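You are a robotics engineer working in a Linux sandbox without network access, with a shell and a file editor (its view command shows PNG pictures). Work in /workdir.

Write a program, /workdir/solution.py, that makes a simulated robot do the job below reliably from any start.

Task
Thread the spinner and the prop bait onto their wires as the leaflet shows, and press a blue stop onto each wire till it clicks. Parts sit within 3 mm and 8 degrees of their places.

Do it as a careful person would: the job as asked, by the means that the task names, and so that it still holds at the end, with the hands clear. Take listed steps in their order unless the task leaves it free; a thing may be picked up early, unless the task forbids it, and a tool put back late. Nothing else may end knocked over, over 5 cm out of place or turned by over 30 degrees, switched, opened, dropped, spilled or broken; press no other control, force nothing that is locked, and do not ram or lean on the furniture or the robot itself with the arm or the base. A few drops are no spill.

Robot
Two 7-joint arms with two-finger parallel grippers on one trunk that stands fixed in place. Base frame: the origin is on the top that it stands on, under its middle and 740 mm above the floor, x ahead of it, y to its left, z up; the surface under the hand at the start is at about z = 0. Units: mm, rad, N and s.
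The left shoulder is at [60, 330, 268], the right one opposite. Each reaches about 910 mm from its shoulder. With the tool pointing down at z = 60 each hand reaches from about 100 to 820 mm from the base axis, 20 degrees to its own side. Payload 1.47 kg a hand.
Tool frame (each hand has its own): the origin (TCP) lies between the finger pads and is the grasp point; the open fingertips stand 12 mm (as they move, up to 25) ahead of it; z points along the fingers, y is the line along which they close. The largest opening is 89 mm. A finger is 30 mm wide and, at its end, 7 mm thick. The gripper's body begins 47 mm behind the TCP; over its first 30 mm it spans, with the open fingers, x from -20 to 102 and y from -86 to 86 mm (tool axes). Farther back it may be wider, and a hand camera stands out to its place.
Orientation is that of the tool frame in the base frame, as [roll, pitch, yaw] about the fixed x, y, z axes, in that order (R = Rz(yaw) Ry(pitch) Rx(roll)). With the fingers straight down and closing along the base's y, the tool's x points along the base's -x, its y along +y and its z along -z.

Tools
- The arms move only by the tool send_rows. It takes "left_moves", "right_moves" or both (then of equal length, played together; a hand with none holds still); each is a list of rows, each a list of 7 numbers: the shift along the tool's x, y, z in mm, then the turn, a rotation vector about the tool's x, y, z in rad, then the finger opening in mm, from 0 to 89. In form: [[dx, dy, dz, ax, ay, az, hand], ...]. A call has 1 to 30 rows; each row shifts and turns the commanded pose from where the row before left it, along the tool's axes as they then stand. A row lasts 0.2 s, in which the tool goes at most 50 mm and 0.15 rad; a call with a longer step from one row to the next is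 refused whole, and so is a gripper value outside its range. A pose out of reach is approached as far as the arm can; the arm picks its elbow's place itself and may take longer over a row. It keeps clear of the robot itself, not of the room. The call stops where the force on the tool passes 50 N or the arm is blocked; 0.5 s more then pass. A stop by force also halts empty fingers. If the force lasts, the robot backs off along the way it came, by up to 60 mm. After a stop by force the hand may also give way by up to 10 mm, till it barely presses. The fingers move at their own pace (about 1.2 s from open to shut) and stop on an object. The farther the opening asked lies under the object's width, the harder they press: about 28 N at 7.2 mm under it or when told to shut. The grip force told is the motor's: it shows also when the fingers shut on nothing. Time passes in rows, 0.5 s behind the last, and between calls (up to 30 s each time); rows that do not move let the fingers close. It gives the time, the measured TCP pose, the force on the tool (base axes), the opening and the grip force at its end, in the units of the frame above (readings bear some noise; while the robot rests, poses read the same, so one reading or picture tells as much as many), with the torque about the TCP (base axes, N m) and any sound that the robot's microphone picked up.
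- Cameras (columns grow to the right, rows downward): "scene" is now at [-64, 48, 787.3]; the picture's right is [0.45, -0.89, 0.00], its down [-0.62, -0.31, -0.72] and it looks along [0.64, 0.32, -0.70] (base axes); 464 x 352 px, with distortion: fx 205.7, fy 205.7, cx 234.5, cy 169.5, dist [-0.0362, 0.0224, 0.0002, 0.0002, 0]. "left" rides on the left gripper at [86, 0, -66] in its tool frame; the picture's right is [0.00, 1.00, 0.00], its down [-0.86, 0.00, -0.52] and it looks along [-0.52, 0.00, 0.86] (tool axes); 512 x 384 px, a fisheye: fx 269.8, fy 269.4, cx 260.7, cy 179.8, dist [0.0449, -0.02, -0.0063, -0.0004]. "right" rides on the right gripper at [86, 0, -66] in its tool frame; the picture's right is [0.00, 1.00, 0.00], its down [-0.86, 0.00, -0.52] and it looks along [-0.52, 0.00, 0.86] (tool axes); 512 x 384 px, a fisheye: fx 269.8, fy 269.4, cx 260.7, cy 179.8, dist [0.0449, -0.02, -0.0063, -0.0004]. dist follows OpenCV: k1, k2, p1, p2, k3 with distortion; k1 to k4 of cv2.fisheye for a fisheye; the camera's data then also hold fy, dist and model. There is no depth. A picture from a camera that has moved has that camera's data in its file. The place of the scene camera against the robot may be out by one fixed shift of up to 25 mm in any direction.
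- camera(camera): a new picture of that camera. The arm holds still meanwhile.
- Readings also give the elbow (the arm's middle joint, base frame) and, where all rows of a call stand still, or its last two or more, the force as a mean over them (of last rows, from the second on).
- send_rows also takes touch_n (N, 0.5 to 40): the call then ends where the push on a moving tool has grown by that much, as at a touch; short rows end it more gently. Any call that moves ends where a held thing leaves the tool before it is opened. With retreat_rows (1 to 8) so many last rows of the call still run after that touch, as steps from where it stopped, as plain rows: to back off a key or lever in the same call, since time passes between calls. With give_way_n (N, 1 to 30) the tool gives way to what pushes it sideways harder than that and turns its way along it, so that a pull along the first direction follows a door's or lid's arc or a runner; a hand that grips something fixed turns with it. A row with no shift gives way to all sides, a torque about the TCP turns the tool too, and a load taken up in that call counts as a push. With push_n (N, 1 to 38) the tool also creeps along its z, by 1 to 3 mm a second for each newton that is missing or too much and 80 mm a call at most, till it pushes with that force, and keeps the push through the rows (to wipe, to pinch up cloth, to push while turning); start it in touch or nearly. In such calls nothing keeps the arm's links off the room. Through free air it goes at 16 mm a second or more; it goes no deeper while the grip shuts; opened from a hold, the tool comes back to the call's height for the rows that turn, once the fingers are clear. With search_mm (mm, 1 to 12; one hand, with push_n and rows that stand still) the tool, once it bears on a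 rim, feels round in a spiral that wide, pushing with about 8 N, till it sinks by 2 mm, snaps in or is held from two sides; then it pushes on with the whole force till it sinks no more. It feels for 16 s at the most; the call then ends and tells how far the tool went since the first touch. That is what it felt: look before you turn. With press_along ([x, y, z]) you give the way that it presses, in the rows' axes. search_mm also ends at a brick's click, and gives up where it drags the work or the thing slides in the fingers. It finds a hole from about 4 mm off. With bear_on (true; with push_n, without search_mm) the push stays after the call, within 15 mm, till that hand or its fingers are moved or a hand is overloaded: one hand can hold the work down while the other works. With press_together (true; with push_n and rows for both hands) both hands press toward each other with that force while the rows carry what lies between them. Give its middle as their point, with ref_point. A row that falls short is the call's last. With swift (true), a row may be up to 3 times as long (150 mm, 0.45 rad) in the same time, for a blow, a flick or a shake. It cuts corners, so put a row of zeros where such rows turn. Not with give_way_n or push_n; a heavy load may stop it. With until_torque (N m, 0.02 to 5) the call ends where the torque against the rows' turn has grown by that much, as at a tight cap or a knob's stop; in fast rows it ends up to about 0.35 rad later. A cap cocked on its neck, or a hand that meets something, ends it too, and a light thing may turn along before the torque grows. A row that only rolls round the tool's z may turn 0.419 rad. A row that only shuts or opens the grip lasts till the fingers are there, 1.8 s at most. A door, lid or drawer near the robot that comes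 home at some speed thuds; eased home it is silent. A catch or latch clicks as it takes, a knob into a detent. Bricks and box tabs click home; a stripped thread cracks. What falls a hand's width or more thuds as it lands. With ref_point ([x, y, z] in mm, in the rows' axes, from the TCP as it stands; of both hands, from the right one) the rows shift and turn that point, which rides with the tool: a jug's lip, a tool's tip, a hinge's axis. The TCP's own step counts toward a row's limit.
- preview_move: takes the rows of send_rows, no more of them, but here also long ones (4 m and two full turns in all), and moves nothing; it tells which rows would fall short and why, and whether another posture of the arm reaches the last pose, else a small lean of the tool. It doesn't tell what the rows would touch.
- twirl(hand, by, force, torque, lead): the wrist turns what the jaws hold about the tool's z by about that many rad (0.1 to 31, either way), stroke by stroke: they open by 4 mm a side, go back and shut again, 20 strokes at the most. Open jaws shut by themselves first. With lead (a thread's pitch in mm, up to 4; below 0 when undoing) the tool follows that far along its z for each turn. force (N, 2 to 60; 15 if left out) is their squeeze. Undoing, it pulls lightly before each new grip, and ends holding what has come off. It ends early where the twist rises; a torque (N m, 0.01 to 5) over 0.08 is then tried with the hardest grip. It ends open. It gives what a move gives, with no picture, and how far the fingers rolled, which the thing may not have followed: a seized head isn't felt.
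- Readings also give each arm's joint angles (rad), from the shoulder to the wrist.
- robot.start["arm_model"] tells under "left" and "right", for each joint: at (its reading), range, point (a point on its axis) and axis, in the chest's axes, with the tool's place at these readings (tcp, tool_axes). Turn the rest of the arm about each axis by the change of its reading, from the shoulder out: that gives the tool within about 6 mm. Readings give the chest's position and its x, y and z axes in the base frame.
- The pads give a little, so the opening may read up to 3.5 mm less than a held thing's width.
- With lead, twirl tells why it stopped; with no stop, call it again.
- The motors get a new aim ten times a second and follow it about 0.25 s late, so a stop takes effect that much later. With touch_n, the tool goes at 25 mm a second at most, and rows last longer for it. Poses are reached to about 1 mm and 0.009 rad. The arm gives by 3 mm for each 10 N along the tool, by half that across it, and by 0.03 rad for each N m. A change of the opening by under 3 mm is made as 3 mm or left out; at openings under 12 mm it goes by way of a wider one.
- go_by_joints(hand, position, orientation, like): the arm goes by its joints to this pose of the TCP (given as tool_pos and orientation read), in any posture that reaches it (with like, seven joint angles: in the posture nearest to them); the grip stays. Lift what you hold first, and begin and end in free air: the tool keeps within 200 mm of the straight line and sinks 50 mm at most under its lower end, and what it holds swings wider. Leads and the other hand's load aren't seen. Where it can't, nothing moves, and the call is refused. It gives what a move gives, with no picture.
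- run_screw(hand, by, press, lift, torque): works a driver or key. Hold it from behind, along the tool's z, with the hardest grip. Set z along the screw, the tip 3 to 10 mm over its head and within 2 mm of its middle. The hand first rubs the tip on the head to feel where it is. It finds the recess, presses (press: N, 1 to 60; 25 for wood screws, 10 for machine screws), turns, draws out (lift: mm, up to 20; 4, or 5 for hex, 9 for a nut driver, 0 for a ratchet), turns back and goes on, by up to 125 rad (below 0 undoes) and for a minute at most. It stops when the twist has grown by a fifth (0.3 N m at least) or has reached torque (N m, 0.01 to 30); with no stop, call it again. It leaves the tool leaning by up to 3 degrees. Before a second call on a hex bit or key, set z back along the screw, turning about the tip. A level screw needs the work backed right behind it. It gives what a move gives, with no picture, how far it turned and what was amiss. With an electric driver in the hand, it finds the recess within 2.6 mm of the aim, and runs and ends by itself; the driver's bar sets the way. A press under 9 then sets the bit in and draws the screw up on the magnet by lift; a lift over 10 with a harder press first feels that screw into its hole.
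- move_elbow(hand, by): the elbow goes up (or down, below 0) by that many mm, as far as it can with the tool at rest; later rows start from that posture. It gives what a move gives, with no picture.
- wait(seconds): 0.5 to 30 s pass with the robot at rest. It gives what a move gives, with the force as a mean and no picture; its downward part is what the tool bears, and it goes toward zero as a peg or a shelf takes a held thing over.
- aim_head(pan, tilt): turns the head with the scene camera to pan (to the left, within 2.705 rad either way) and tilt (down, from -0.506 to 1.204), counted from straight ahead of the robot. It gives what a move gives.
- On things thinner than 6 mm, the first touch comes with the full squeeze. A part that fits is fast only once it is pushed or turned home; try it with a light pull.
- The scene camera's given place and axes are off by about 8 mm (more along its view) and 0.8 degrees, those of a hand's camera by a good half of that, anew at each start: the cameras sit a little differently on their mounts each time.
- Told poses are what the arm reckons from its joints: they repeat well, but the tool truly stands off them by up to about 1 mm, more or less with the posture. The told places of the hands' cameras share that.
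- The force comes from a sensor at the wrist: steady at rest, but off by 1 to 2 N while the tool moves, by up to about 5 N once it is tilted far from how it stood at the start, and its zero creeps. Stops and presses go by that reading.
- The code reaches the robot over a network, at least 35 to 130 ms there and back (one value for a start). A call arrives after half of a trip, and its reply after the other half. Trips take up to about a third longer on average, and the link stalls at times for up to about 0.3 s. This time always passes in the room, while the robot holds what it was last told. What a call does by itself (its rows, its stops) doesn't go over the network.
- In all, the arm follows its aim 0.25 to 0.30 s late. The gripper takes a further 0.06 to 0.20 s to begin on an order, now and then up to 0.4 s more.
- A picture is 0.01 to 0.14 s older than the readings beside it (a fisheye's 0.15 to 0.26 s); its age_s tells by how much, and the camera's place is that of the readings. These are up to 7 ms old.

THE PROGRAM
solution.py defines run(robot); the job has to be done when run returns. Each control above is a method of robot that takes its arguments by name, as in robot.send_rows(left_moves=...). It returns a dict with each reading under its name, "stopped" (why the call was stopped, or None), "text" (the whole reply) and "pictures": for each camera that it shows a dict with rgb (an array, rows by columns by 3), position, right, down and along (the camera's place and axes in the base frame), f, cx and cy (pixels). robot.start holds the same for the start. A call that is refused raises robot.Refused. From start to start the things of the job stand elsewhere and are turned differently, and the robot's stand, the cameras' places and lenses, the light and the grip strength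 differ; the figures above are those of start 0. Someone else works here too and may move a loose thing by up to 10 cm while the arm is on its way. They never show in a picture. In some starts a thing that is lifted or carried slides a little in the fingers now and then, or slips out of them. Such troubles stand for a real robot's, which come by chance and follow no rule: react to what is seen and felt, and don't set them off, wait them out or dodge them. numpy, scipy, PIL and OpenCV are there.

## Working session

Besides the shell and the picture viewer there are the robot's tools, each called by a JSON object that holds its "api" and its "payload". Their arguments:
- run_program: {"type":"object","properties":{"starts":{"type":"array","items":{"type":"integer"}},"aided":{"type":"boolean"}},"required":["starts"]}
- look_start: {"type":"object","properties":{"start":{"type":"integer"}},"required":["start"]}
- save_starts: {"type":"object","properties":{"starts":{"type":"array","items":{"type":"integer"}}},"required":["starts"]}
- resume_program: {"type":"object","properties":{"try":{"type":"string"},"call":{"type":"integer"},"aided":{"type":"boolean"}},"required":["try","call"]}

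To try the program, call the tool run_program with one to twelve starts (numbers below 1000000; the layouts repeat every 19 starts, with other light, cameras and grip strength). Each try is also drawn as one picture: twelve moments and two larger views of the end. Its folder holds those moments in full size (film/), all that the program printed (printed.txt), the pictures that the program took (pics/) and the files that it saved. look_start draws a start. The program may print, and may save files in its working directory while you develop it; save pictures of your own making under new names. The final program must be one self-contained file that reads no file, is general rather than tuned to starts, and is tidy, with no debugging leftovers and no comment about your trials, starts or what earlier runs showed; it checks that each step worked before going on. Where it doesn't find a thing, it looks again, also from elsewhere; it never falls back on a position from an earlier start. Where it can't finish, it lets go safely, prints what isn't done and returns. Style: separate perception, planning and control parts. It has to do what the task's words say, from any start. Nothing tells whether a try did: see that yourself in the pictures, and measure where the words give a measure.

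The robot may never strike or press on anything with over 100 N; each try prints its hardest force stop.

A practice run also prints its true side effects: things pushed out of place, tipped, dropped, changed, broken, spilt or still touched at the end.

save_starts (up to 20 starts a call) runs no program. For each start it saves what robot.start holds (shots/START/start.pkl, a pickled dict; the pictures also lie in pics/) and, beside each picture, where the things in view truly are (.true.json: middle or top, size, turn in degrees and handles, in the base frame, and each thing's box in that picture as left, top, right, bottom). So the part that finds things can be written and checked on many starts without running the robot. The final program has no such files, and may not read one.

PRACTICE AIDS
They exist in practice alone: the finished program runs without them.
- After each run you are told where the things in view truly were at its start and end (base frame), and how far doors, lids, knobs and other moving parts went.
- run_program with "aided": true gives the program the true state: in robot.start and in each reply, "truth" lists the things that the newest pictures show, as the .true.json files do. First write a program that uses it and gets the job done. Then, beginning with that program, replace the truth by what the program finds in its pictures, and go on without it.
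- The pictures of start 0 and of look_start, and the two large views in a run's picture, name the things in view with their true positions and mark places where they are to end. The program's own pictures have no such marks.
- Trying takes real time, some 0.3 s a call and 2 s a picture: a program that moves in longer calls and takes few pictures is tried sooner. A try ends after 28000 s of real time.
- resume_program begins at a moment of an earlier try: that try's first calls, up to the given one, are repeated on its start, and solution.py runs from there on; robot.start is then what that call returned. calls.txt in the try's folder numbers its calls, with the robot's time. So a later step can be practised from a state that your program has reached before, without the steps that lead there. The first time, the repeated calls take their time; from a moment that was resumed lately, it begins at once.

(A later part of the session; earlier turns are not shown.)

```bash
s=s.replace('''    loose: list = field(''','''    footprints: np.ndarray = None
    loose: list = field(''')
open(p,'w').write(s)
p='/workdir/src/a_geometry.py'; s=open(p).read()
s=s.replace("ConvexHull, cKDTree","ConvexHull, Delaunay, cKDTree"); open(p,'w').write(s)
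p='/workdir/src/f_fit.py'; s=open(p).read()
s=s.replace("def spun(R, period)","def turns(R, period)").replace("spun(turn(","turns(turn(")
open(p,'w').write(s)
p='/workdir/src/h_find.py'; s=open(p).read()
s=s.replace("def find_scene(views, shoulder, finger_views)","def find_scene(views, finger_views)")
s=s.replace("def find_in_hand(kind, held, views):","def find_in_hand(kind, held, pad, views):")
s=s.replace("""    sight = held.apply(kind.grip_height * UP) - views[0].eye.mount.p
    across = frame_along(sight)[:, 0]
""","""    across = frame_along(pad - views[0].eye.mount.p)[:, 0]
""").replace("""        pad = view.tool.apply(held.apply(kind.grip_height * UP) + np.outer(slides, across))
        shifts = view.project(pad) - view.project(pad[len(slides) // 2])
""","""        shifts = view.project(view.tool.apply(pad + np.outer(slides, across))) - view.project(view.tool.apply(pad))
""").replace("    return held.shifted(across * slides[score.argmax()])","    return across * slides[score.argmax()]").replace('''"""Where the part sits between the fingers, in the tool frame, if it may have slid across the line of sight."""''','''"""How far a held part has slid across the line of sight, in the tool frame."""''').replace("def find_in_hand(","def find_slide(")
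open(p,'w').write(s)
s=open('/workdir/hooks.py').read()
s=s.replace("'pad',g.held.apply(part.kind.grip_height*UP)","'pad',g.pad,'z',round(g.held.local(g.pad)[2]),'' if g.threads else 'SHIFT'")
open('/workdir/hooks.py','w').write(s)
s=open('/workdir/rl.py').read().replace("find_scene(V[:8],None,[])","find_scene(V[:8],[])").replace("V[:8],sc); return sc","V[:8],sc); sc.footprints=sc.obstacles(); return sc")
open('/workdir/rl.py','w').write(s)
EOF
cat > src/p_arm.py <<'EOF'


# ======================================================================================
# Control
# ======================================================================================

class Slipped(Exception):
    """The part has left the fingers."""


class Unfinished(Exception):
    """A step that cannot be done."""


def reading_pose(reading, hand):
    return Pose(np.array(reading[hand + "_tool_pos"], float),
                Rotation.from_euler("xyz", reading[hand + "_orientation"]).as_matrix())


class Arm:
    """One arm with its gripper and camera. It keeps track of the commanded pose, on which all rows build."""

    def __init__(self, robot, hand):
        self.robot, self.hand, self.reading = robot, hand, robot.start
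        chest = Pose(np.array(self.reading["chest position"]), np.array(self.reading["chest axes"]).T)
        self.kinematics = Kinematics(self.reading["arm_model"][hand], chest)
        self.eye = Eye()
        self.aim = self.pose
        self.asked_opening = min(89.0, self.opening)
        self.held_width = None
        self.sounds = []

    @property
    def pose(self):
        return reading_pose(self.reading, self.hand)

    @property
    def joints(self):
        return np.array(self.reading[self.hand + "_joint angles"])

    @property
    def force(self):
        return np.array(self.reading[self.hand + "_force"])

    @property
    def opening(self):
        return float(self.reading[self.hand + "_opening"])

    def _note(self, reading):
        self.reading = reading
        if reading.get("heard"):
            self.sounds.append(str(reading["heard"]))
            DBG('heard', reading["heard"])
        if self.held_width and (self.opening < self.held_width - 4.5 or "left the tool" in str(reading["stopped"])):
            DBG('SLIPPED', self.opening, self.pose.p, reading["stopped"])
            self.held_width, self.aim = None, self.pose
            raise Slipped

    def move(self, *goals, step=45.0, opening=None, rest=0, **guard):
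        """Goes through the goals along straight lines, then rests for so many rows. True if it got there."""
        if opening is not None:
            self.asked_opening = float(np.clip(opening, 0, 89))
        rows, last = [], self.aim
        for start, goal in zip((self.aim,) + goals, goals):
            distance, angle = start.gap(goal)
            count = max(1, math.ceil(distance / step), math.ceil(angle / 0.13))
            for pose in (start.toward(goal, (i + 1) / count) for i in range(count)):
                change, last = last.inverse() @ pose, pose
                rows.append([float(x) for x in (*change.p, *rotvec_of(change.R), self.asked_opening)])
        rows += [[0.0] * 6 + [self.asked_opening]] * rest
        for first in range(0, len(rows), 30):
            self._note(self.robot.send_rows(**{self.hand + "_moves": rows[first:first + 30]}, **guard))
            if self.reading["stopped"]:
                DBG('STOPPED', self.reading["stopped"]) if not guard else 0
                self.aim = self.pose
                return False
        distance, angle = self.pose.gap(last)
        self.aim = Pose(self.pose.p, last.R) if "give_way_n" in guard else last
        DBG('short', round(distance, 1), round(angle, 2)) if (distance > 3 or angle > 0.04) else 0
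        return distance < (7 if "give_way_n" in guard else 3) and angle < 0.04

    def shift(self, by, **how):
        return self.move(self.aim.shifted(by), **how)

    def place(self, goal, step=10.0):
        """Moves, and then makes up for what the fingertips fall short."""
        self.move(goal, step=step, rest=2)
        for _ in range(2):
            pose, tips = self.pose, np.array([-10.0, 0.0, 20.0])
            miss = goal.apply(tips) - pose.apply(tips)
            if (norm(miss) < 0.55 and goal.gap(pose)[1] < 0.012) or norm(miss) > 6:
                break
            self.move(goal @ pose.inverse() @ self.aim, rest=2)
        return self.pose.gap(goal)[0] < 2

    def grip(self, opening):
        self.held_width = None
        self.move(self.aim, opening=opening)

    def hold(self, width):
        """Shuts the fingers. True if they stop on something of that width; from then on its loss is noticed."""
        self.grip(0)
        if -4.0 < self.opening - width < 3.0:
            self.held_width = self.opening
        return self.held_width is not None

    def swing(self, goal, posture):
        """Goes by the joints. True if it got there."""
        try:
            self._note(self.robot.go_by_joints(
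                hand=self.hand, position=[float(x) for x in goal.p], like=[float(x) for x in posture],
                orientation=[float(x) for x in Rotation.from_matrix(goal.R).as_euler("xyz")]))
        except self.robot.Refused:
            DBG('refused', goal.p, posture, self.joints)
            return False
        distance, angle = self.pose.gap(goal)
        self.aim = self.pose if self.reading["stopped"] else goal
        DBG('swing off', distance, angle, posture, self.joints) if distance > 4 or np.abs(posture - self.joints).max() > 0.4 else 0
        return distance < 8 and angle < 0.06

    def look(self):
        """A view from where the arm rests."""
        picture = self.robot.camera(camera=self.hand)["pictures"][self.hand]
        view = View(picture, self.pose, self.opening, self.eye)
        DBG_VIEW(view)
        return view
EOF
cat > src/q_job.py <<'EOF'


# Camera places for the survey, as distance and bearing from the left shoulder, with the hand's azimuth.
SURVEY = ((535, 21, 20), (715, 22, 25), (785, 11, 15), (660, 3, 5), (510, 0, 0), (525, -18, -15), (395, -24, -45),
          (340, 5, -45))
SURVEY_HEIGHT = 340.0
SURVEY_SWAYS = (0.0, 0.2, -0.15)
# Where to feel for the wire, ahead and to the left of where it is seen; the camera looks again before each group.
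THREADING_OFFSETS = (((0, 0),), ((0, 0), (2.5, 0), (-2.5, 0)), ((0, 2.5), (0, -2.5), (5, 0), (-5, 0)),
                     ((3, 3), (-3, 3), (-3, -3), (3, -3)))
YAW_TOLERANCE = math.radians(4)


class Job:
    def __init__(self, robot):
        self.robot = robot
        self.arm = Arm(robot, "left")
        self.scene = None
        self.steps_left = list(STEPS)
        self.survey_posture = None
        self.failed_grasps = []
        self.carried = None

    def planner(self, but=None):
        return Planner(self.arm.kinematics, self.scene, self.arm.joints, but, self.failed_grasps)

    # ---- getting about ----

    def park_other_arm(self):
        other = Arm(self.robot, "right")
        x, y, _ = other.kinematics.shoulder + [270, 130, 0]
        high = raised(other.pose, 350.0)
        other.move(high, Pose(np.array([x, y, high.p[2]]), high.R))

    def rise(self):
        if self.arm.aim.p[2] < TRAVEL_HEIGHT - 2:
            self.arm.move(raised(self.arm.aim), step=30)

    def travel(self, pose, posture):
        """Goes up, and over to travelling height above the pose. True if it got there."""
        arm, goal = self.arm, raised(pose)
        self.rise()
        if np.abs(posture - arm.joints).max() < 0.15 and arm.move(goal):
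            return True
        for _ in range(3):
            route = self.planner().route(posture)
            if route is None:
                DBG('no route', posture, arm.joints)
            elif all(arm.swing(arm.kinematics.pose(q), q) for q in route[:-1]) and arm.swing(goal, posture):
                return True
            arm.shift(50 * UP)
        return False

    def view_from(self, pose):
        self.arm.move(pose, step=30, rest=2)
        return self.arm.look()

    def views_of(self, place, directions, distance):
        """Views of a place along each of the (azimuth from the arm's, slant) directions that the arm can manage."""
        views = []
        self.arm.move(raised(self.arm.aim), opening=0)
        for azimuth, slant in directions:
            planner = self.planner()
            stroke = planner.viewing(place, planner.radial(place) + azimuth, slant, distance)
            if stroke and self.travel(stroke.poses[0], stroke.posture):
                views.append(self.view_from(stroke.poses[0]))
        return views

    def wide_views_of(self, place):
        return self.views_of(place * [1, 1, 0], [(1.0, 0.25), (-1.0, 0.25), (0.0, 0.35)], SURVEY_HEIGHT + 20)

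    # ---- looking round ----

    def survey_views(self, sway=0.0):
        """Views straight down over all of the bench that the arm reaches; a sway moves them all."""
        arm, poses = self.arm, []
        for distance, bearing, azimuth in SURVEY:
            R = tool_axes(math.radians(azimuth) + 2 * sway, CAMERA_PITCH)
            camera = arm.kinematics.shoulder * [1, 1, 0] + distance * heading(math.radians(bearing) + 0.4 * sway)
            poses.append(Pose(camera + SURVEY_HEIGHT * UP - R @ CAMERA_MOUNT.p, R))
        self.rise()
        if self.scene:
            self.travel(arm.kinematics.pose(self.survey_posture), self.survey_posture)
            planner = self.planner()
            poses = [pose if planner.space.hand_room(pose, 0) > 15 else raised(pose, 320.0) for pose in poses]
        arm.move(raised(poses[0]), opening=0)
        self.survey_posture = arm.joints
        return [self.view_from(pose) for pose in poses]

    def first_survey(self):
        """Finds out how the camera sits, and what is where."""
        arm, views, finger_views = self.arm, [], []
        for sway in SURVEY_SWAYS:
            views += self.survey_views(sway)
            if not finger_views:
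                arm.eye.balance(views)
                finger_views = self.finger_views(views)
                seat_camera(arm.eye, finger_views)
                views = [view.afresh() for view in views]
            self.scene = find_scene(views, finger_views)
            if self.scene:
                self.scene.loose = find_parts([kind for kind, _ in STEPS], views, self.scene)
                self.scene.footprints = self.scene.obstacles()
                DBG_SCENE(self)
                return
        raise Unfinished("the wire holder was not found")

    def finger_views(self, survey):
        """Views of the fingers at three openings, from where the survey showed them against the lightest ground."""
        def lightness(view):
            return np.percentile(view.grey[190:300, 130:390][view.clear[190:300, 130:390] > 0], 15)

        self.arm.move(max(survey, key=lightness).tool)
        views = []
        for opening in (25, 55, 89):
            self.arm.grip(opening)
            self.arm.move(rest=1)
            views.append(self.arm.look())
        return views

    def missing(self, kind):
        """How many more loose parts of a kind the job needs than are known."""
        return sum(other is kind for other, _ in self.steps_left) - sum(part.kind is kind for part in self.scene.loose)

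    def look_for(self, kind, views):
        """Adds the missing parts of this kind to the scene, as far as the views show them. True if they show any."""
        found = find_parts([kind] * self.missing(kind), views, self.scene, self.scene.loose) if views else []
        self.scene.loose += found
        DBG('look for', kind.name, [(part.middle, part.axis) for part in found])
        return bool(found)

    def search(self, kind, near=None):
        """Looks for a missing part round where it was, and then all over the bench. True if it is found."""
        if near is not None and self.look_for(kind, self.wide_views_of(near)):
            return True
        missing = self.missing(kind)
        for sway in SURVEY_SWAYS:
            views = self.survey_views(sway)
            self.follow_holder(views)
            self.scene.loose = find_parts([other for other, _ in self.steps_left], views, self.scene)
            DBG_SCENE(self)
            if self.missing(kind) < missing:
                return True
        return False

    def follow_holder(self, views):
        """Brings the holder's place up to date. True if the views show it."""
        holder = find_holder_again(self.scene, views)
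        DBG('holder', holder and (holder.pose.p - self.scene.holder.pose.p).round(1), holder and round(math.degrees(wrap(holder.yaw - self.scene.holder.yaw)), 1))
        if holder:
            self.scene.holder = holder
        return holder is not None

    def holder_stayed(self, views):
        """Finds the holder again, from elsewhere if these views fail. True if they show it about where it was."""
        before = self.scene.holder
        if self.follow_holder(views):
            distance, angle = before.pose.gap(self.scene.holder.pose)
            return distance < 5 and angle < 0.06
        if not self.follow_holder(self.wide_views_of(before.pose.p)) and not self.follow_holder(self.survey_views()):
            raise Unfinished("the wire holder was not found again")
        return False

    # ---- picking ----

    def choose(self, kind):
        """Of the loose parts of a kind, the one that is easiest to take."""
        def effort(part):
            failures = sum(norm(tool.p - part.middle) < 45 for tool in self.failed_grasps)
            distance = norm((part.middle - self.arm.kinematics.shoulder)[:2])
            return abs(distance - 560) + 300 * (not part.upright) + 150 * failures

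        return min((part for part in self.scene.loose if part.kind is kind), key=effort, default=None)

    def renew(self, part, views):
        """Puts what the views show of a part in its place in the scene. If it has gone, looks for it and gives None."""
        seen = find_again(part, views, self.scene)
        self.scene.loose = [other for other in self.scene.loose if other is not part] + ([seen] if seen else [])
        if seen is None and not self.look_for(part.kind, views[-2:]):
            self.search(part.kind, part.middle)
        return seen

    def reach_for(self, part, wire):
        """Brings the hand over the part. Gives the part as last seen and its grasp, or None to begin afresh."""
        arm, views, studied = self.arm, [], False
        for _ in range(6):
            planner, grasp = self.planner(part), None
            if studied or part.upright:
                grasp = planner.grasp(part, wire) or (planner.shifting(part) if studied else None)
            if grasp and views:
                distance, angle = arm.aim.gap(grasp.hover)
                if distance < 14 and angle < 0.15 and np.isfinite(planner.follow(arm.joints[None], [grasp.tool])[0]):
                    return part, grasp
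            DBG_GRASP(self, part, grasp)
            if grasp and self.travel(grasp.hover, grasp.posture):
                arm.grip(grasp.opening)
                views += [self.view_from(grasp.aside), self.view_from(grasp.hover)]
                DBG('posture drift', (arm.joints - planner.kinematics.solve(grasp.hover.p, grasp.hover.R, grasp.posture)[0][0]).round(2).tolist(), planner.space.arm_room(arm.joints[None]))
            elif grasp:
                self.failed_grasps.append(grasp.tool)
                continue
            elif not studied:
                directions = [(0.0, 0.2)] + [(azimuth, 0.85) for azimuth in (1.5, 0.5, -0.5, -1.5, math.pi)]
                views, studied = views + self.views_of(part.middle, directions, 190.0), True
            else:
                raise Unfinished("the hand finds no way to take the part")
            part = self.renew(part, views) if views else part
            if part is None:
                break
        return None

    def take(self, part, grasp):
        """Closes on the part and lifts it. True if the hand has got it."""
        arm, near = self.arm, grasp.hover.toward(grasp.tool, 0.3)
        if abs(arm.opening - grasp.opening) > 2:
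            arm.grip(grasp.opening)
        if arm.place(near) and not arm.shift(grasp.tool.p - near.p, step=4.0, touch_n=4):
            DBG('touched', arm.pose.p - grasp.tool.p, arm.force)
            arm.shift(1.5 * UP)
        try:
            if arm.pose.p[2] < grasp.tool.p[2] + 3.5 and arm.hold(grasp.width):
                DBG('closed', arm.opening, arm.pose.p - grasp.tool.p)
                miss = (arm.pose.local(grasp.tool.apply(grasp.pad)) - grasp.pad) * [1, 0, 1]
                arm.move(grasp.hover, step=8, rest=2)
                self.scene.loose.remove(part)
                self.carried = replace(grasp, held=grasp.held.shifted(miss), pad=grasp.pad + miss)
                self.check_grip([arm.look()])
                return True
            DBG('MISSED', arm.opening)
            self.failed_grasps.append(grasp.tool)
        except Slipped:
            pass
        arm.grip(grasp.opening)
        arm.move(grasp.hover, step=10)
        return False

    def check_grip(self, views):
        """Brings the carried part's place in the fingers up to date."""
        grasp = self.carried
        slide = find_slide(grasp.kind, grasp.held, grasp.pad, views)
        self.carried = replace(grasp, held=grasp.held.shifted(slide), pad=grasp.pad + slide)

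    def let_go(self):
        self.arm.grip(self.carried.opening)
        self.carried = None

    def set_down(self):
        """Sets the carried part down in the open and adds it to the scene. False if the arm finds no way to."""
        arm, grasp = self.arm, self.carried
        self.rise()
        stroke = self.planner().setting_down(grasp)
        if stroke is None or not self.travel(stroke.poses[0], stroke.posture):
            return False
        arm.move(stroke.poses[0], step=25)
        arm.move(stroke.poses[1].shifted(-2 * UP), step=2.0, touch_n=3)
        part = Part(grasp.kind, arm.pose @ grasp.held)
        DBG('set down', part.middle, part.axis)
        self.let_go()
        arm.move(stroke.poses[0].shifted(20 * UP), step=10)
        self.scene.loose.append(part)
        return True

    # ---- threading ----

    def line_up(self, wire):
        """Brings the carried part near its wire, and sees just where both are. Gives the plan, or None."""
        arm = self.arm
        for _ in range(4):
            plan = self.planner().threading(self.carried, wire)[0]
            if plan is None:
                break
            DBG('thread plan', round(math.degrees(azimuth_of(facing(plan.lookouts[0])))), round(math.degrees(wrap(plan.yaw - self.scene.holder.yaw))), plan.lowest, plan.posture.round(1))
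            distance, angle = arm.aim.gap(plan.lookouts[0])
            close = distance < 130 and angle < 0.1 and arm.aim.p[2] > plan.lookouts[0].p[2] - 5
            if close or self.travel(plan.lookouts[0], plan.posture):
                views, yaw = [self.view_from(pose) for pose in plan.lookouts], self.scene.holder.yaw
                self.check_grip(views)
                if self.holder_stayed(views):
                    return replace(plan, yaw=plan.yaw + wrap(self.scene.holder.yaw - yaw))
        return None

    @property
    def foot_height(self):
        return (self.arm.pose @ self.carried.held).p[2]

    def lower(self, to, step):
        """Lets the part's foot down to a height, giving way sideways. True if it got there."""
        for _ in range(4):
            before = self.foot_height
            if self.arm.shift((to - before) * UP, step=step, touch_n=6, give_way_n=1) or self.foot_height < to + 2.5:
                return True
            DBG('  stopped at', round(self.foot_height, 1), self.arm.force)
            if before - self.foot_height < 0.8:
                break
            step = 1.0
        return False

    def wriggle(self):
        """Small circles while bearing down lightly, to get past the step at the bottom of the bore's mouth."""
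        start = self.arm.aim
        circles = [start.shifted(1.5 * heading(i * math.pi / 3) - 0.2 * i * UP) for i in range(13)]
        self.arm.move(*circles, start.shifted(-2.6 * UP), touch_n=7)
        DBG('  wriggled to', round(self.foot_height, 1), self.arm.force)

    def feels_wire(self):
        """Whether a small step along the jaws' line meets the wire, as it does only within the bore."""
        arm = self.arm
        arm.move(rest=2)
        start, along = arm.aim, arm.aim.R[:, 1]
        for side in (1, -1):
            before = arm.force
            arm.move(start.shifted(2.4 * side * along), step=1.2, rest=2)
            push = (before - arm.force) @ along * side
            arm.move(start, rest=2)
            DBG('  feel', round(push, 1))
            if push > 1.3:
                return True
        return False

    def enter(self, plan, wire, offset):
        """One try at getting the wire into the bore. Leaves the part on the wire (True) or over it."""
        arm, grasp, holder = self.arm, self.carried, self.scene.holder
        over = self.planner().over_wires(grasp, wire, plan.yaw).shifted(offset)
        arm.move(over, step=20)
        if arm.place(holding(grasp.held, holder.on_wire(wire, wire.tip + 9), plan.yaw).shifted(offset)):
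            depth = wire.tip - STOP_DEPTH - 1 if grasp.kind is STOP else max(plan.lowest + 1, wire.tip - 14)
            passed = self.lower(depth, 1.0)
            if not passed and self.foot_height < wire.tip - 1.2:
                self.wriggle()
                passed = self.lower(depth, 1.0)
            DBG('enter', passed, ((arm.pose @ grasp.held).p - holder.on_wire(wire, wire.tip)).round(1), arm.force)
            inside = passed or self.foot_height < wire.tip - 4.5
            if inside and (grasp.kind is STOP or not passed):
                arm.shift(1.5 * UP)
            if inside and self.feels_wire():
                return True
        arm.shift((over.p[2] - arm.aim.p[2]) * UP, step=8)
        return False

    def thread(self, wire):
        """Threads the carried part and lets go of it. Gives the plan that it went by, or None if it still holds it."""
        arm, kind = self.arm, self.carried.kind
        arm.sounds.clear()
        for offsets in THREADING_OFFSETS:
            plan = self.line_up(wire)
            if plan is None:
                return None
            ahead = facing(arm.aim)
            if any(self.enter(plan, wire, x * ahead + y * np.cross(UP, ahead)) for x, y in offsets):
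                break
        else:
            return None
        seat = self.scene.seat(kind, wire)
        if kind is not STOP and self.lower(plan.lowest + 3, 4.0) and plan.lowest < seat + 1:
            arm.shift((seat - 3 - self.foot_height) * UP, step=1.0, touch_n=3, give_way_n=1)
        DBG('seated', round(self.foot_height - seat, 1), arm.force)
        clear = plan.lookouts[0].p[2] - arm.aim.p[2]
        self.let_go()
        arm.shift(clear * UP, step=15)
        return plan

    # ---- on the wire ----

    def views_of_stack(self, wire, height):
        return self.views_of(self.scene.holder.on_wire(wire, height), [(1.0, 0.55), (-1.0, 0.55)], 200.0)

    def sits(self, kind, wire, views):
        """Whether the part is seen on its seat, in these views or from elsewhere. If so, it joins the stack."""
        for _ in range(2):
            views = views or self.views_of_stack(wire, self.scene.seat(kind, wire))
            self.follow_holder(views)
            part = find_on_wire(kind, wire, self.scene, views)
            if part:
                self.scene.stacks[wire].append(replace(part, pose=self.scene.holder.pose.inverse() @ part.pose))
                return True
            views = []
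        return False

    def straighten(self, wire):
        """Turns the top part about its wire until it points as the leaflet shows."""
        arm, stack = self.arm, self.scene.stacks[wire]
        for _ in range(4):
            kind, part = stack[-1].kind, self.scene.threaded([wire])[-1]
            askew = wrap(stack[-1].yaw, kind.yaw_period)
            DBG('askew', round(math.degrees(askew), 1))
            stroke = abs(askew) > YAW_TOLERANCE and self.planner(stack[-1]).turning(part, -askew)
            if not stroke or not self.travel(stroke.poses[0], stroke.posture):
                return
            above, *arc = stroke.poses
            DBG('turning', round(math.degrees(azimuth_of(facing(above)))), round(math.degrees(azimuth_of(facing(arc[-1])))), round(math.degrees(math.asin(above.R[2, 0]))), above.local(part.pose.p + 25 * UP))
            arm.grip(kind.grip_width + TURNING_SLACK)
            if not self.holder_stayed([self.view_from(raised(above, PROP_BAIT.tip + 45).shifted(-40 * facing(above)))]):
                continue
            moved = self.scene.threaded([wire])[-1].pose.p - part.pose.p
            arm.move(raised(above, arm.aim.p[2]).shifted(moved))
            arm.move(above.shifted(moved + 6 * UP), step=5.0, touch_n=4)
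            if arm.place(above.shifted(moved)) and arm.shift(arc[0].p - above.p, step=3.0, touch_n=3):
                arm.grip(0)
                DBG('  holds', arm.opening, arm.force)
                bias = arm.aim.p - arc[0].p
                arm.move(*[pose.shifted(bias + 0.8 * UP) for pose in arc], step=2.0, touch_n=4)
                DBG('  turned', arm.pose.gap(arc[-1]), arm.force)
                arm.grip(kind.grip_width + TURNING_SLACK)
            arm.move(raised(arm.aim, PROP_BAIT.tip + 45), step=12)
            top = stack.pop()
            if not self.sits(kind, wire, []):
                stack.append(top)

    def press_stop(self, wire):
        """Presses the stop with the shut fingertips until it clicks."""
        arm = self.arm
        for _ in range(4):
            if any("snap" in sound or "click" in sound for sound in arm.sounds):
                return
            stroke = self.planner().pressing(wire)
            arm.move(raised(arm.aim), opening=0)
            if not (stroke and self.travel(stroke.poses[0], stroke.posture)
                    and self.holder_stayed([self.view_from(pose) for pose in stroke.poses[:2]])):
                continue
            top = self.scene.holder.on_wire(wire, wire.tip - STOP_DEPTH + STOP.height + tip_reach(0))
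            arm.move(stroke.poses[2])
            arm.place(Pose(top + 9 * UP, arm.aim.R))
            arm.sounds.clear()
            free = arm.force[2]
            arm.shift(-14 * UP, step=1.0, touch_n=5)
            DBG('press touch', arm.pose.p - top, arm.force)
            for _ in range(12):
                if arm.sounds or arm.force[2] - free > 33 or arm.pose.p[2] < top[2] - 4:
                    break
                arm.shift(-1.5 * UP, rest=2)
                DBG('press', arm.pose.p - top, arm.force)
            arm.move(stroke.poses[2], step=6)
        raise Unfinished("the stop did not click")

    # ---- the steps ----

    def bring(self, kind, wire):
        """One try at getting a part of this kind onto the wire. True if it sits there."""
        part = self.choose(kind)
        if part is None:
            if not self.search(kind):
                raise Unfinished("the part was not found")
            return False
        reached = self.reach_for(part, wire)
        if not reached or not self.take(*reached):
            return False
        try:
            plan = self.carried.threads and self.thread(wire)
            if not plan:
                self.failed_grasps.append(self.carried.tool)
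                if not self.set_down():
                    raise Unfinished("the part could neither be threaded nor set down")
                return False
        except Slipped:
            place, plan = self.arm.pose.p, None
            self.let_go()
            self.rise()
            if norm((place - self.scene.holder.on_wire(wire, 0))[:2]) > 35:
                self.search(kind, place)
                return False
        if self.sits(kind, wire, [self.view_from(pose) for pose in plan.lookouts] if plan else []):
            return True
        self.search(kind, self.scene.holder.on_wire(wire, 0))
        return False

    def do_step(self, kind, wire):
        if not any(self.bring(kind, wire) for _ in range(12)):
            raise Unfinished("the part could not be brought onto its wire")
        if kind.yaw_period:
            self.straighten(wire)
        if kind is STOP:
            self.press_stop(wire)

    def wind_up(self):
        """Leaves the hand empty and clear of everything."""
        try:
            if self.carried and not self.set_down():
                self.let_go()
        except Slipped:
            self.let_go()
        self.rise()

    def run(self):
        try:
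            self.park_other_arm()
            self.first_survey()
            while self.steps_left:
                DBG('=====', self.steps_left[0][0].name, self.steps_left[0][1].name, self.arm.reading["time"])
                self.do_step(*self.steps_left[0])
                self.steps_left.pop(0)
            print("Both lures are threaded, and both stops clicked.")
        except (Unfinished, Slipped, self.robot.Refused) as reason:
            left = ", ".join(f"{kind.name} on the {wire.name}" for kind, wire in self.steps_left)
            print(f"Not done: {left}. Stopped because {reason}.")
        self.wind_up()


def run(robot):
    Job(robot).run()
EOF
python - <<'EOF'
p='/workdir/src/h_find.py'; s=open(p).read()
a=s.index('def find_yaw(')
s=s[:a]+'''def find_yaw(part, views):
    """The turn of a threaded part about its wire, from the edges along its wings or round its eyes."""
    kind = part.kind
    rims = [wing[:24] for wing in kind.pieces[1:]] + [eye[10:] for eye in kind.marks]

    def edginess(yaw):
        pose, total = Pose(part.pose.p, turn(UP * yaw)), 0.0
        for view, rim in itertools.product(views, rims):
            points = pose.apply(rim)
            along = unit(view.project(np.roll(points, -1, 0)) - view.project(np.roll(points, 1, 0)))
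            strength = edge_strength(view, view.project(points), along[:, ::-1] * [1, -1])
            total += strength[np.hypot(rim[:, 0], rim[:, 1]) > 10].sum()
        return total

    if kind.winged:
        return max(np.arange(0, kind.yaw_period, 0.02), key=edginess)
    patches = [Patch(view, kind, part.middle) for view in views]
    return min(np.arange(0, kind.yaw_period, 0.04), key=lambda yaw: sum(
        np.square(patch.misfit(Pose(part.pose.p, turn(UP * yaw)))).sum() for patch in patches))


def find_on_wire(kind, wire, scene, views):
    """The wire's next part, if the views show it on its seat."""
    if not views:
        return None
    part = Part(kind, Pose(scene.holder.on_wire(wire, scene.seat(kind, wire)), scene.holder.pose.R))
    if kind.yaw_period:
        part = Part(kind, Pose(part.pose.p, turn(UP * find_yaw(part, views))))
    DBG('on wire', kind.name, round(math.degrees(part.yaw)))
    return part
'''
open(p,'w').write(s)
EOF
cat > tmp/pl1.py <<'EOF'
exec(open('/workdir/rl.py').read()); np.set_printoptions(precision=1)
for run in sys.argv[1:]:
    s=int(run.split('start')[1]); sc=rscene(run); K=kin(s); q=np.array(load(f'shots/{s%19}/start.pkl')['left_joint angles']); STATE['echo']=1
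    q=K.solve(raised(K.pose(q)).p,K.pose(q).R,q)[0][0]
    print('start',s,round(math.degrees(sc.holder.yaw)))
    for kind,wire in STEPS:
        p=[p for p in sc.loose if p.kind is kind][0]; t0=time.time(); P=Planner(K,sc,q,p); g=P.grasp(p,wire); print('%14s'%kind.name,end=' '); DBG_GRASP(None,p,g); sc.loose.remove(p); yaw=0
        if g:
            r=P.route(g.posture); t1=time.time(); q=g.posture; P=Planner(K,sc,q); th,c=P.threading(g,wire); r2=P.route(th.posture); yaw=th.yaw-sc.holder.yaw; print('        az',round(math.degrees(azimuth_of(facing(th.lookouts[0])))),'yaw',round(math.degrees(wrap(yaw))),'above seat',round(th.lowest-sc.seat(kind,wire)),round(c,1),th.posture,round(t1-t0,1),round(time.time()-t1,1),'hops',r is not None and len(r),r2 is not None and len(r2)); q=th.posture
        sc.stacks[wire].append(Part(kind,Pose(np.array([wire.offset,0,sc.seat(kind,wire)]),turn(UP*yaw))))
        if kind.yaw_period:
            a=wrap(yaw,kind.yaw_period); a=a if abs(a)>0.1 else 0.2; t0=time.time(); st=Planner(K,sc,q,sc.stacks[wire][-1]).turning(sc.threaded([wire])[-1],-a)
            print('        turn',round(math.degrees(-a)),st and (round(math.degrees(azimuth_of(facing(st.poses[0])))),round(math.degrees(azimuth_of(facing(st.poses[-1])))),round(math.degrees(math.asin(st.poses[0].R[2,0])))),round(time.time()-t0,1))
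    STATE['echo']=0
EOF
python tmp/pl1.py 018_start4 018_start0 2>&1 | cut -c1-170
```

```text
start 4 -123
     propeller grasp [441.1 255.7  26. ] az 45 lean 46 Lt 46 pad [-11.3   0.   21.1] z 7  op 24.5 [ 0.4 -0.5  0.2  2.6 -0.8  1.   1.8]
        az 57 yaw -180 above seat 24 2.2 [ 0.2 -0.1  0.2  2.2 -0.9  1.1  1.9] 1.5 0.2 hops 3 1
        turn -11 (57, 45, 58) 0.4
         skirt grasp [772.4 363.4  21. ] az 48 lean 46 Lt 46 pad [-7.5  0.  17.4] z 36  op 28.4 [ 0.   0.5  0.1  1.5 -1.   0.9  1.5]
        az -15 yaw 60 above seat 0 2.1 [ 0.9 -0.6 -1.1  2.5 -0.4  0.2 -0.2] 1.9 0.4 hops 2 3
    white bead grasp [732.6 325.5   7. ] az 45 lean 34 Lt 34 pad [-11.2   0.   21.1] z 7  op 28.2 [ 0.4  0.4 -0.3  1.6 -0.4  0.8  1.1]
        az 27 yaw 105 above seat 0 1.3 [ 0.9 -0.4 -0.7  2.4 -0.9  0.8  1.2] 1.4 0.4 hops 2 2
 bullet weight grasp [525.4 465.9  13.5] az 46 lean 46 Lt 46 pad [-7.7  0.  17.7] z 12  op 28 [ 0.3 -0.4 -0.4  2.5 -1.2  0.6  1.5]
        az -17 yaw 60 above seat 0 1.7 [ 0.9 -0.5 -1.1  2.5 -0.3  0.2 -0.4] 1.7 0.6 hops 1 3
  striped body grasp [638.2 219.1  24. ] az -26 lean 46 Lt 46 pad [-7.5  0.  17.4] z 32  op 38.2 [ 1.7 -0.3 -1.5  2.3 -0.2  0.1 -0.2]
        az -29 yaw 120 above seat 0 1.5 [ 1.  -0.5 -1.2  2.4  0.2  0.3 -1. ] 1.9 0.5 hops 2 2
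      red bead grasp [495.1 374.8   7. ] az -9 lean 46 Lt 46 pad [-11.3   0.   21.2] z 7  op 28.2 [-0.4 -0.6  0.3  2.7  1.1  0.4 -1.2]
        az -12 yaw 120 above seat 0 1.7 [ 0.8 -0.5 -1.   2.6 -0.4  0.1 -0.2] 1.1 0.5 hops 3 3
      red bead grasp [333.3 295.8   7. ] az -52 lean 46 Lt 46 pad [-11.9   0.   21.8] z 7  op 28.2 [-0.3 -0.4 -0.3  2.6 -2.4 -1.1  1.2]
        az -25 yaw 150 above seat 0 1.6 [ 0.1  0.2 -0.7  1.9 -2.  -0.9  1.4] 2.4 0.6 hops 3 1
 spinner blade grasp [577.4 519.4   5.6] az 115 lean 10 Lt 34 pad [-10.2   0.   20. ] z 6  op 24.5 [ 0.1  0.3 -0.5  1.6 -0.1  1.3  1.7]
        az 57 yaw 0 above seat 0 1.4 [ 0.2 -0.1 -0.1  2.1 -0.7  0.9  1.4] 1.3 0.1 hops 4 1
        turn -11 (57, 45, 15) 0.2
          head no grasp [901.7 505.6  12.5] [-0. -0.  1.]
        turn -11 (-123, -135, 0) 0.3
    white bead grasp [296.6 276.8   7. ] az -43 lean 46 Lt 46 pad [-11.3   0.   21.2] z 7  op 28.2 [ 0.8 -1.2 -0.6  2.7  2.8 -0.8  2.9]
        az -16 yaw 150 above seat 0 2.1 [ 0.8 -0.5 -1.   2.6 -0.1  0.2 -0.5] 2.9 0.6 hops 6 5
     propeller grasp [484.3 209.8  26. ] az 45 lean 34 Lt 34 pad [-11.2   0.   21. ] z 7  op 24.5 [ 0.9 -0.3 -0.4  2.3 -0.8  1.1  1.7]
        az 57 yaw -180 above seat 0 1.1 [ 0.7 -0.1 -0.4  2.2 -0.7  1.1  1.7] 1.3 0.1 hops 4 1
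        turn -11 (57, 45, 0) 0.2
          stop grasp [436.5 180.1  19. ] az -52 lean 46 Lt 46 pad [-11.3   0.   21.1] z 7  op 26.1 [ 0.3 -0.2 -0.4  2.4 -2.2 -0.7  1.5]
        az 35 yaw -150 above seat 0 1.2 [ 0.1  0.  -0.   2.1 -1.   0.6  1.5] 2.2 0.5 hops 3 2
          stop grasp [569.  619.1   7. ] az 45 lean 46 Lt 46 pad [-11.3   0.   21.1] z 7  op 26.1 [-1.  -0.   0.5  2.2 -0.9  0.2  1.1]
        az 26 yaw 105 above seat 0 1.1 [-0.7 -0.5  0.7  2.6 -0.3  0.2  0.8] 1.5 0.5 hops 2 1
start 0 -134
     propeller grasp [456.  230.5  26. ] az 44 lean 46 Lt 46 pad [-11.3   0.   21.1] z 7  op 24.5 [ 0.3 -0.4  0.3  2.5 -0.8  1.   1.8]
        az 46 yaw -180 above seat 24 2.1 [ 0.2 -0.2  0.3  2.3 -0.9  1.   1.8] 1.5 0.2 hops 2 1
        turn -11 (46, 35, 58) 0.4
         skirt grasp [579.2 341.1  21. ] az 1 lean 46 Lt 46 pad [-7.5  0.  17.4] z 36  op 28.4 [ 1.1 -0.6 -1.1  2.4 -1.4  0.4  1. ]
        az -27 yaw 105 above seat 0 1.5 [ 1.  -0.6 -1.1  2.5 -0.2  0.2 -0.5] 1.4 0.4 hops 3 3
    white bead grasp [484.5 129.3  19. ] az -25 lean 46 Lt 46 pad [-11.3   0.   21.2] z 7  op 28.2 [ 1.5 -0.8 -1.   2.6 -1.4  0.6  1. ]
        az 6 yaw 165 above seat 12 1.4 [ 1.2 -0.8 -1.   2.6 -1.5  0.7  1.3] 1.7 0.6 hops 3 1
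 bullet weight grasp [759.5 444.   25.5] az -36 lean 46 Lt 46 pad [-7.7  0.  17.7] z 12  op 28 [-0.2  0.5 -0.1  1.5  1.   0.9 -1.5]
        az -19 yaw 150 above seat 0 2.0 [ 0.9 -0.5 -0.9  2.6 -0.2  0.1 -0.3] 1.1 0.5 hops 4 2
  striped body grasp [467.  357.2  24. ] az 4 lean 46 Lt 46 pad [-7.5  0.  17.4] z 32  op 38.2 [ 0.5 -0.9 -0.7  2.8 -1.2  0.5  0.9]
        az 20 yaw 150 above seat 0 1.1 [ 0.5 -0.4 -0.3  2.6 -1.2  0.5  1.4] 1.8 0.5 hops 2 1
      red bead grasp [499.  500.4   7. ] az 21 lean 46 Lt 46 pad [-11.3   0.   21.2] z 7  op 28.2 [ 0.3 -0.6 -0.8  2.6 -1.2  0.3  0.9]
        az -22 yaw 90 above seat 0 1.4 [ 1.  -0.6 -1.1  2.5 -0.4  0.2 -0.2] 1.6 0.5 hops 1 2
      red bead grasp [488.5 302.3   7. ] az 41 lean 22 Lt 22 pad [-11.9   0.   21.8] z 7  op 28.2 [ 0.6 -0.4 -0.4  2.3 -0.5  1.   1.2]
        az -2 yaw 90 above seat 8 0.8 [ 0.4 -0.3 -0.4  2.3 -0.2  0.7  0.1] 1.7 0.3 hops 3 2
 spinner blade grasp [730.8 573.   10.2] az 43 lean 28 Lt 70 pad [-11.9   0.   21.7] z 6  op 24.5 [-0.1  0.6 -0.3  1.3 -0.1  0.8  0.5]
        az -14 yaw -60 above seat 0 3.6 [ 0.1  0.1 -0.2  2.6 -0.4 -0.8  0.2] 2.8 0.8 hops 2 3
        turn 60 (-14, 46, 15) 0.5
          head grasp [840.4 439.6  12.5] az -37 lean 46 Lt 46 pad [-11.9   0.   21.8] z 10  op 39.2 [-0.3  0.8 -0.1  1.   0.8  1.  -1.3]
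        az 12 yaw -180 above seat 0 1.8 [-0.6 -0.6  0.9  2.7  0.5  0.1 -0. ] 1.9 0.2 hops 3 3
        turn -11 (46, 35, 0) 0.2
    white bead grasp [570.9 540.    7. ] az 22 lean 46 Lt 46 pad [-11.3   0.   21.2] z 7  op 28.2 [-1.6 -0.3  1.2  2.3  1.2  0.2 -0.9]
        az -21 yaw 90 above seat 0 1.5 [-2.3  0.5  2.2  2.6 -0.   0.1 -0.5] 1.1 0.6 hops 2 False
     propeller grasp [498.4 183.9  26.8] az 47 lean 55 Lt 46 pad [-11.2   0.   21. ] z 7  op 24.5 [ 0.  -0.1  0.7  2.2 -1.   1.2  2. ]
        az 46 yaw -180 above seat 0 1.2 [ 0.3 -0.2  0.2  2.3 -0.9  1.   1.8] 1.5 0.2 hops 5 1
        turn -11 (46, 35, 0) 0.2
          stop grasp [312.3 326.7   7. ] az -31 lean 46 Lt 46 pad [-11.3   0.   21.1] z 7  op 26.1 [ 0.6 -1.1 -0.6  2.7  2.8 -0.8  2.9]
        az -29 yaw 135 above seat 0 1.9 [ 1.6 -0.6 -1.5  1.9  2.8 -0.6  2.8] 1.4 0.6 hops 6 2
          stop grasp [578.3 404.2   7. ] az 8 lean 46 Lt 46 pad [-11.3   0.   21.1] z 7  op 26.1 [ 1.  -0.5 -1.2  2.4 -1.4  0.4  1. ]
        az 9 yaw 135 above seat 0 1.3 [ 1.2 -0.8 -0.9  2.6 -1.5  0.8  1.3] 1.7 0.6 hops 6 1
```

```bash
cd /workdir; ls; wc -l src/*.py; cat dev.py hooks.py solution.py
```

```text
__pycache__
datalib.py
dev.py
dset.py
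explib.py
hooks.py
mont.py
mont2.py
pics
rl.py
runs
shots
solution.py
src
start0
tmp
tools_truth.py
view.py
   110 src/a_geometry.py
    26 src/b_camera.py
    58 src/c_hand.py
   129 src/d_things.py
   159 src/d_zfixtures.py
   175 src/e_view.py
   157 src/f_fit.py
    59 src/g_plan.py
   398 src/h_find.py
    75 src/k_kinematics.py
    62 src/l_space.py
   379 src/m_planner.py
   126 src/p_arm.py
   499 src/q_job.py
  2412 total
"""development helpers: loads the sources into one namespace"""
import glob,pickle,json,os,sys,time
for _f in sorted(glob.glob('/workdir/src/*.py'))+['/workdir/hooks.py']:
    exec(compile(open(_f).read(),_f,'exec'))
def load(f): return pickle.load(open(f,'rb'))
CAMERA_PLACE=CAMERA_MOUNT.p
"""development hooks: DBG lines in the sources are stripped from the final file"""
np.set_printoptions(precision=1,suppress=True,linewidth=220)
CALLS=[]; LOG=[]; VIEWS=[]; STATE={}
def DBG(*a):
    LOG.append(' '.join(str(x) for x in a))
    if STATE.get('file'): STATE['file'].write(f"[{STATE.get('calls',0)}] "+LOG[-1]+'\n'); STATE['file'].flush()
    elif STATE.get('echo'): print(LOG[-1])
def DBG_VIEW(v):
    VIEWS.append(dict(pic=v.picture,tool=(v.tool.p,v.tool.R),opening=v.opening,mount=(v.eye.mount.p,v.eye.mount.R),gains=v.eye.gains,truth=STATE.get('truth'),call=STATE.get('calls')))
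    DBG('view',len(VIEWS)-1)
def DBG_SCENE(job):
    s=job.scene; m=CAMERA_MOUNT.inverse()@job.arm.eye.mount
    DBG('mount',m.p,rotvec_of(m.R)*1000,'holder',s.holder.pose.p,round(math.degrees(s.holder.yaw),1),'boards',len(s.boards),s.other_board is not None,s.leaflet is not None)
    DBG([(p.kind.name,p.middle.round().tolist(),round(p.axis[2].item(),1)) for p in s.loose])
def DBG_GRASP(job,part,g):
    if g is None: DBG('no grasp',part.middle,part.axis); return
    DBG('grasp',part.middle,'az',round(math.degrees(azimuth_of(facing(g.tool)))),'lean',round(math.degrees(math.asin(g.tool.R[2,0]))),'Lt',round(math.degrees(angle_between(g.held.R[:,2],-UP))),'pad',g.pad,'z',round(g.held.local(g.pad)[2]),'' if g.threads else 'SHIFT','op',g.opening,g.posture)
def DBG_TRUTH(job,kind,held,wire): pass
class Spy:
    def __init__(s,r): s._r=r; s.start=r.start; s.Refused=r.Refused
    def __getattr__(s,n):
        f=getattr(s._r,n)
        def g(**k):
            try: r=f(**k)
            except s.Refused as e: DBG('REFUSED',n,e); raise
            STATE['calls']=STATE.get('calls',0)+1
            CALLS.append((n,k,{a:b for a,b in r.items() if a not in('pictures','truth','arm_model')}))
            if n=='camera': STATE['truth']=r.get('truth')
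            return r
        return g
def dev_run(robot,main):
    STATE['file']=open('dbg.txt','w'); t=time.time()
    try: main(Spy(robot))
    finally:
        DBG('real time',round(time.time()-t)); pickle.dump(VIEWS,open('views.pkl','wb')); pickle.dump(CALLS,open('calls.pkl','wb'))
def DBG_SLIDE(kind,slides,score):
    i=score.argmax(); far=np.abs(slides-slides[i])>1.6; STATE['slide']=(slides,score)
    DBG('in hand',round(slides[i],1),'score',round(score[i]),'next',round(score[far].max()))
exec(open('/workdir/dev.py').read())
_main=run
def run(robot): dev_run(robot,_main)
```

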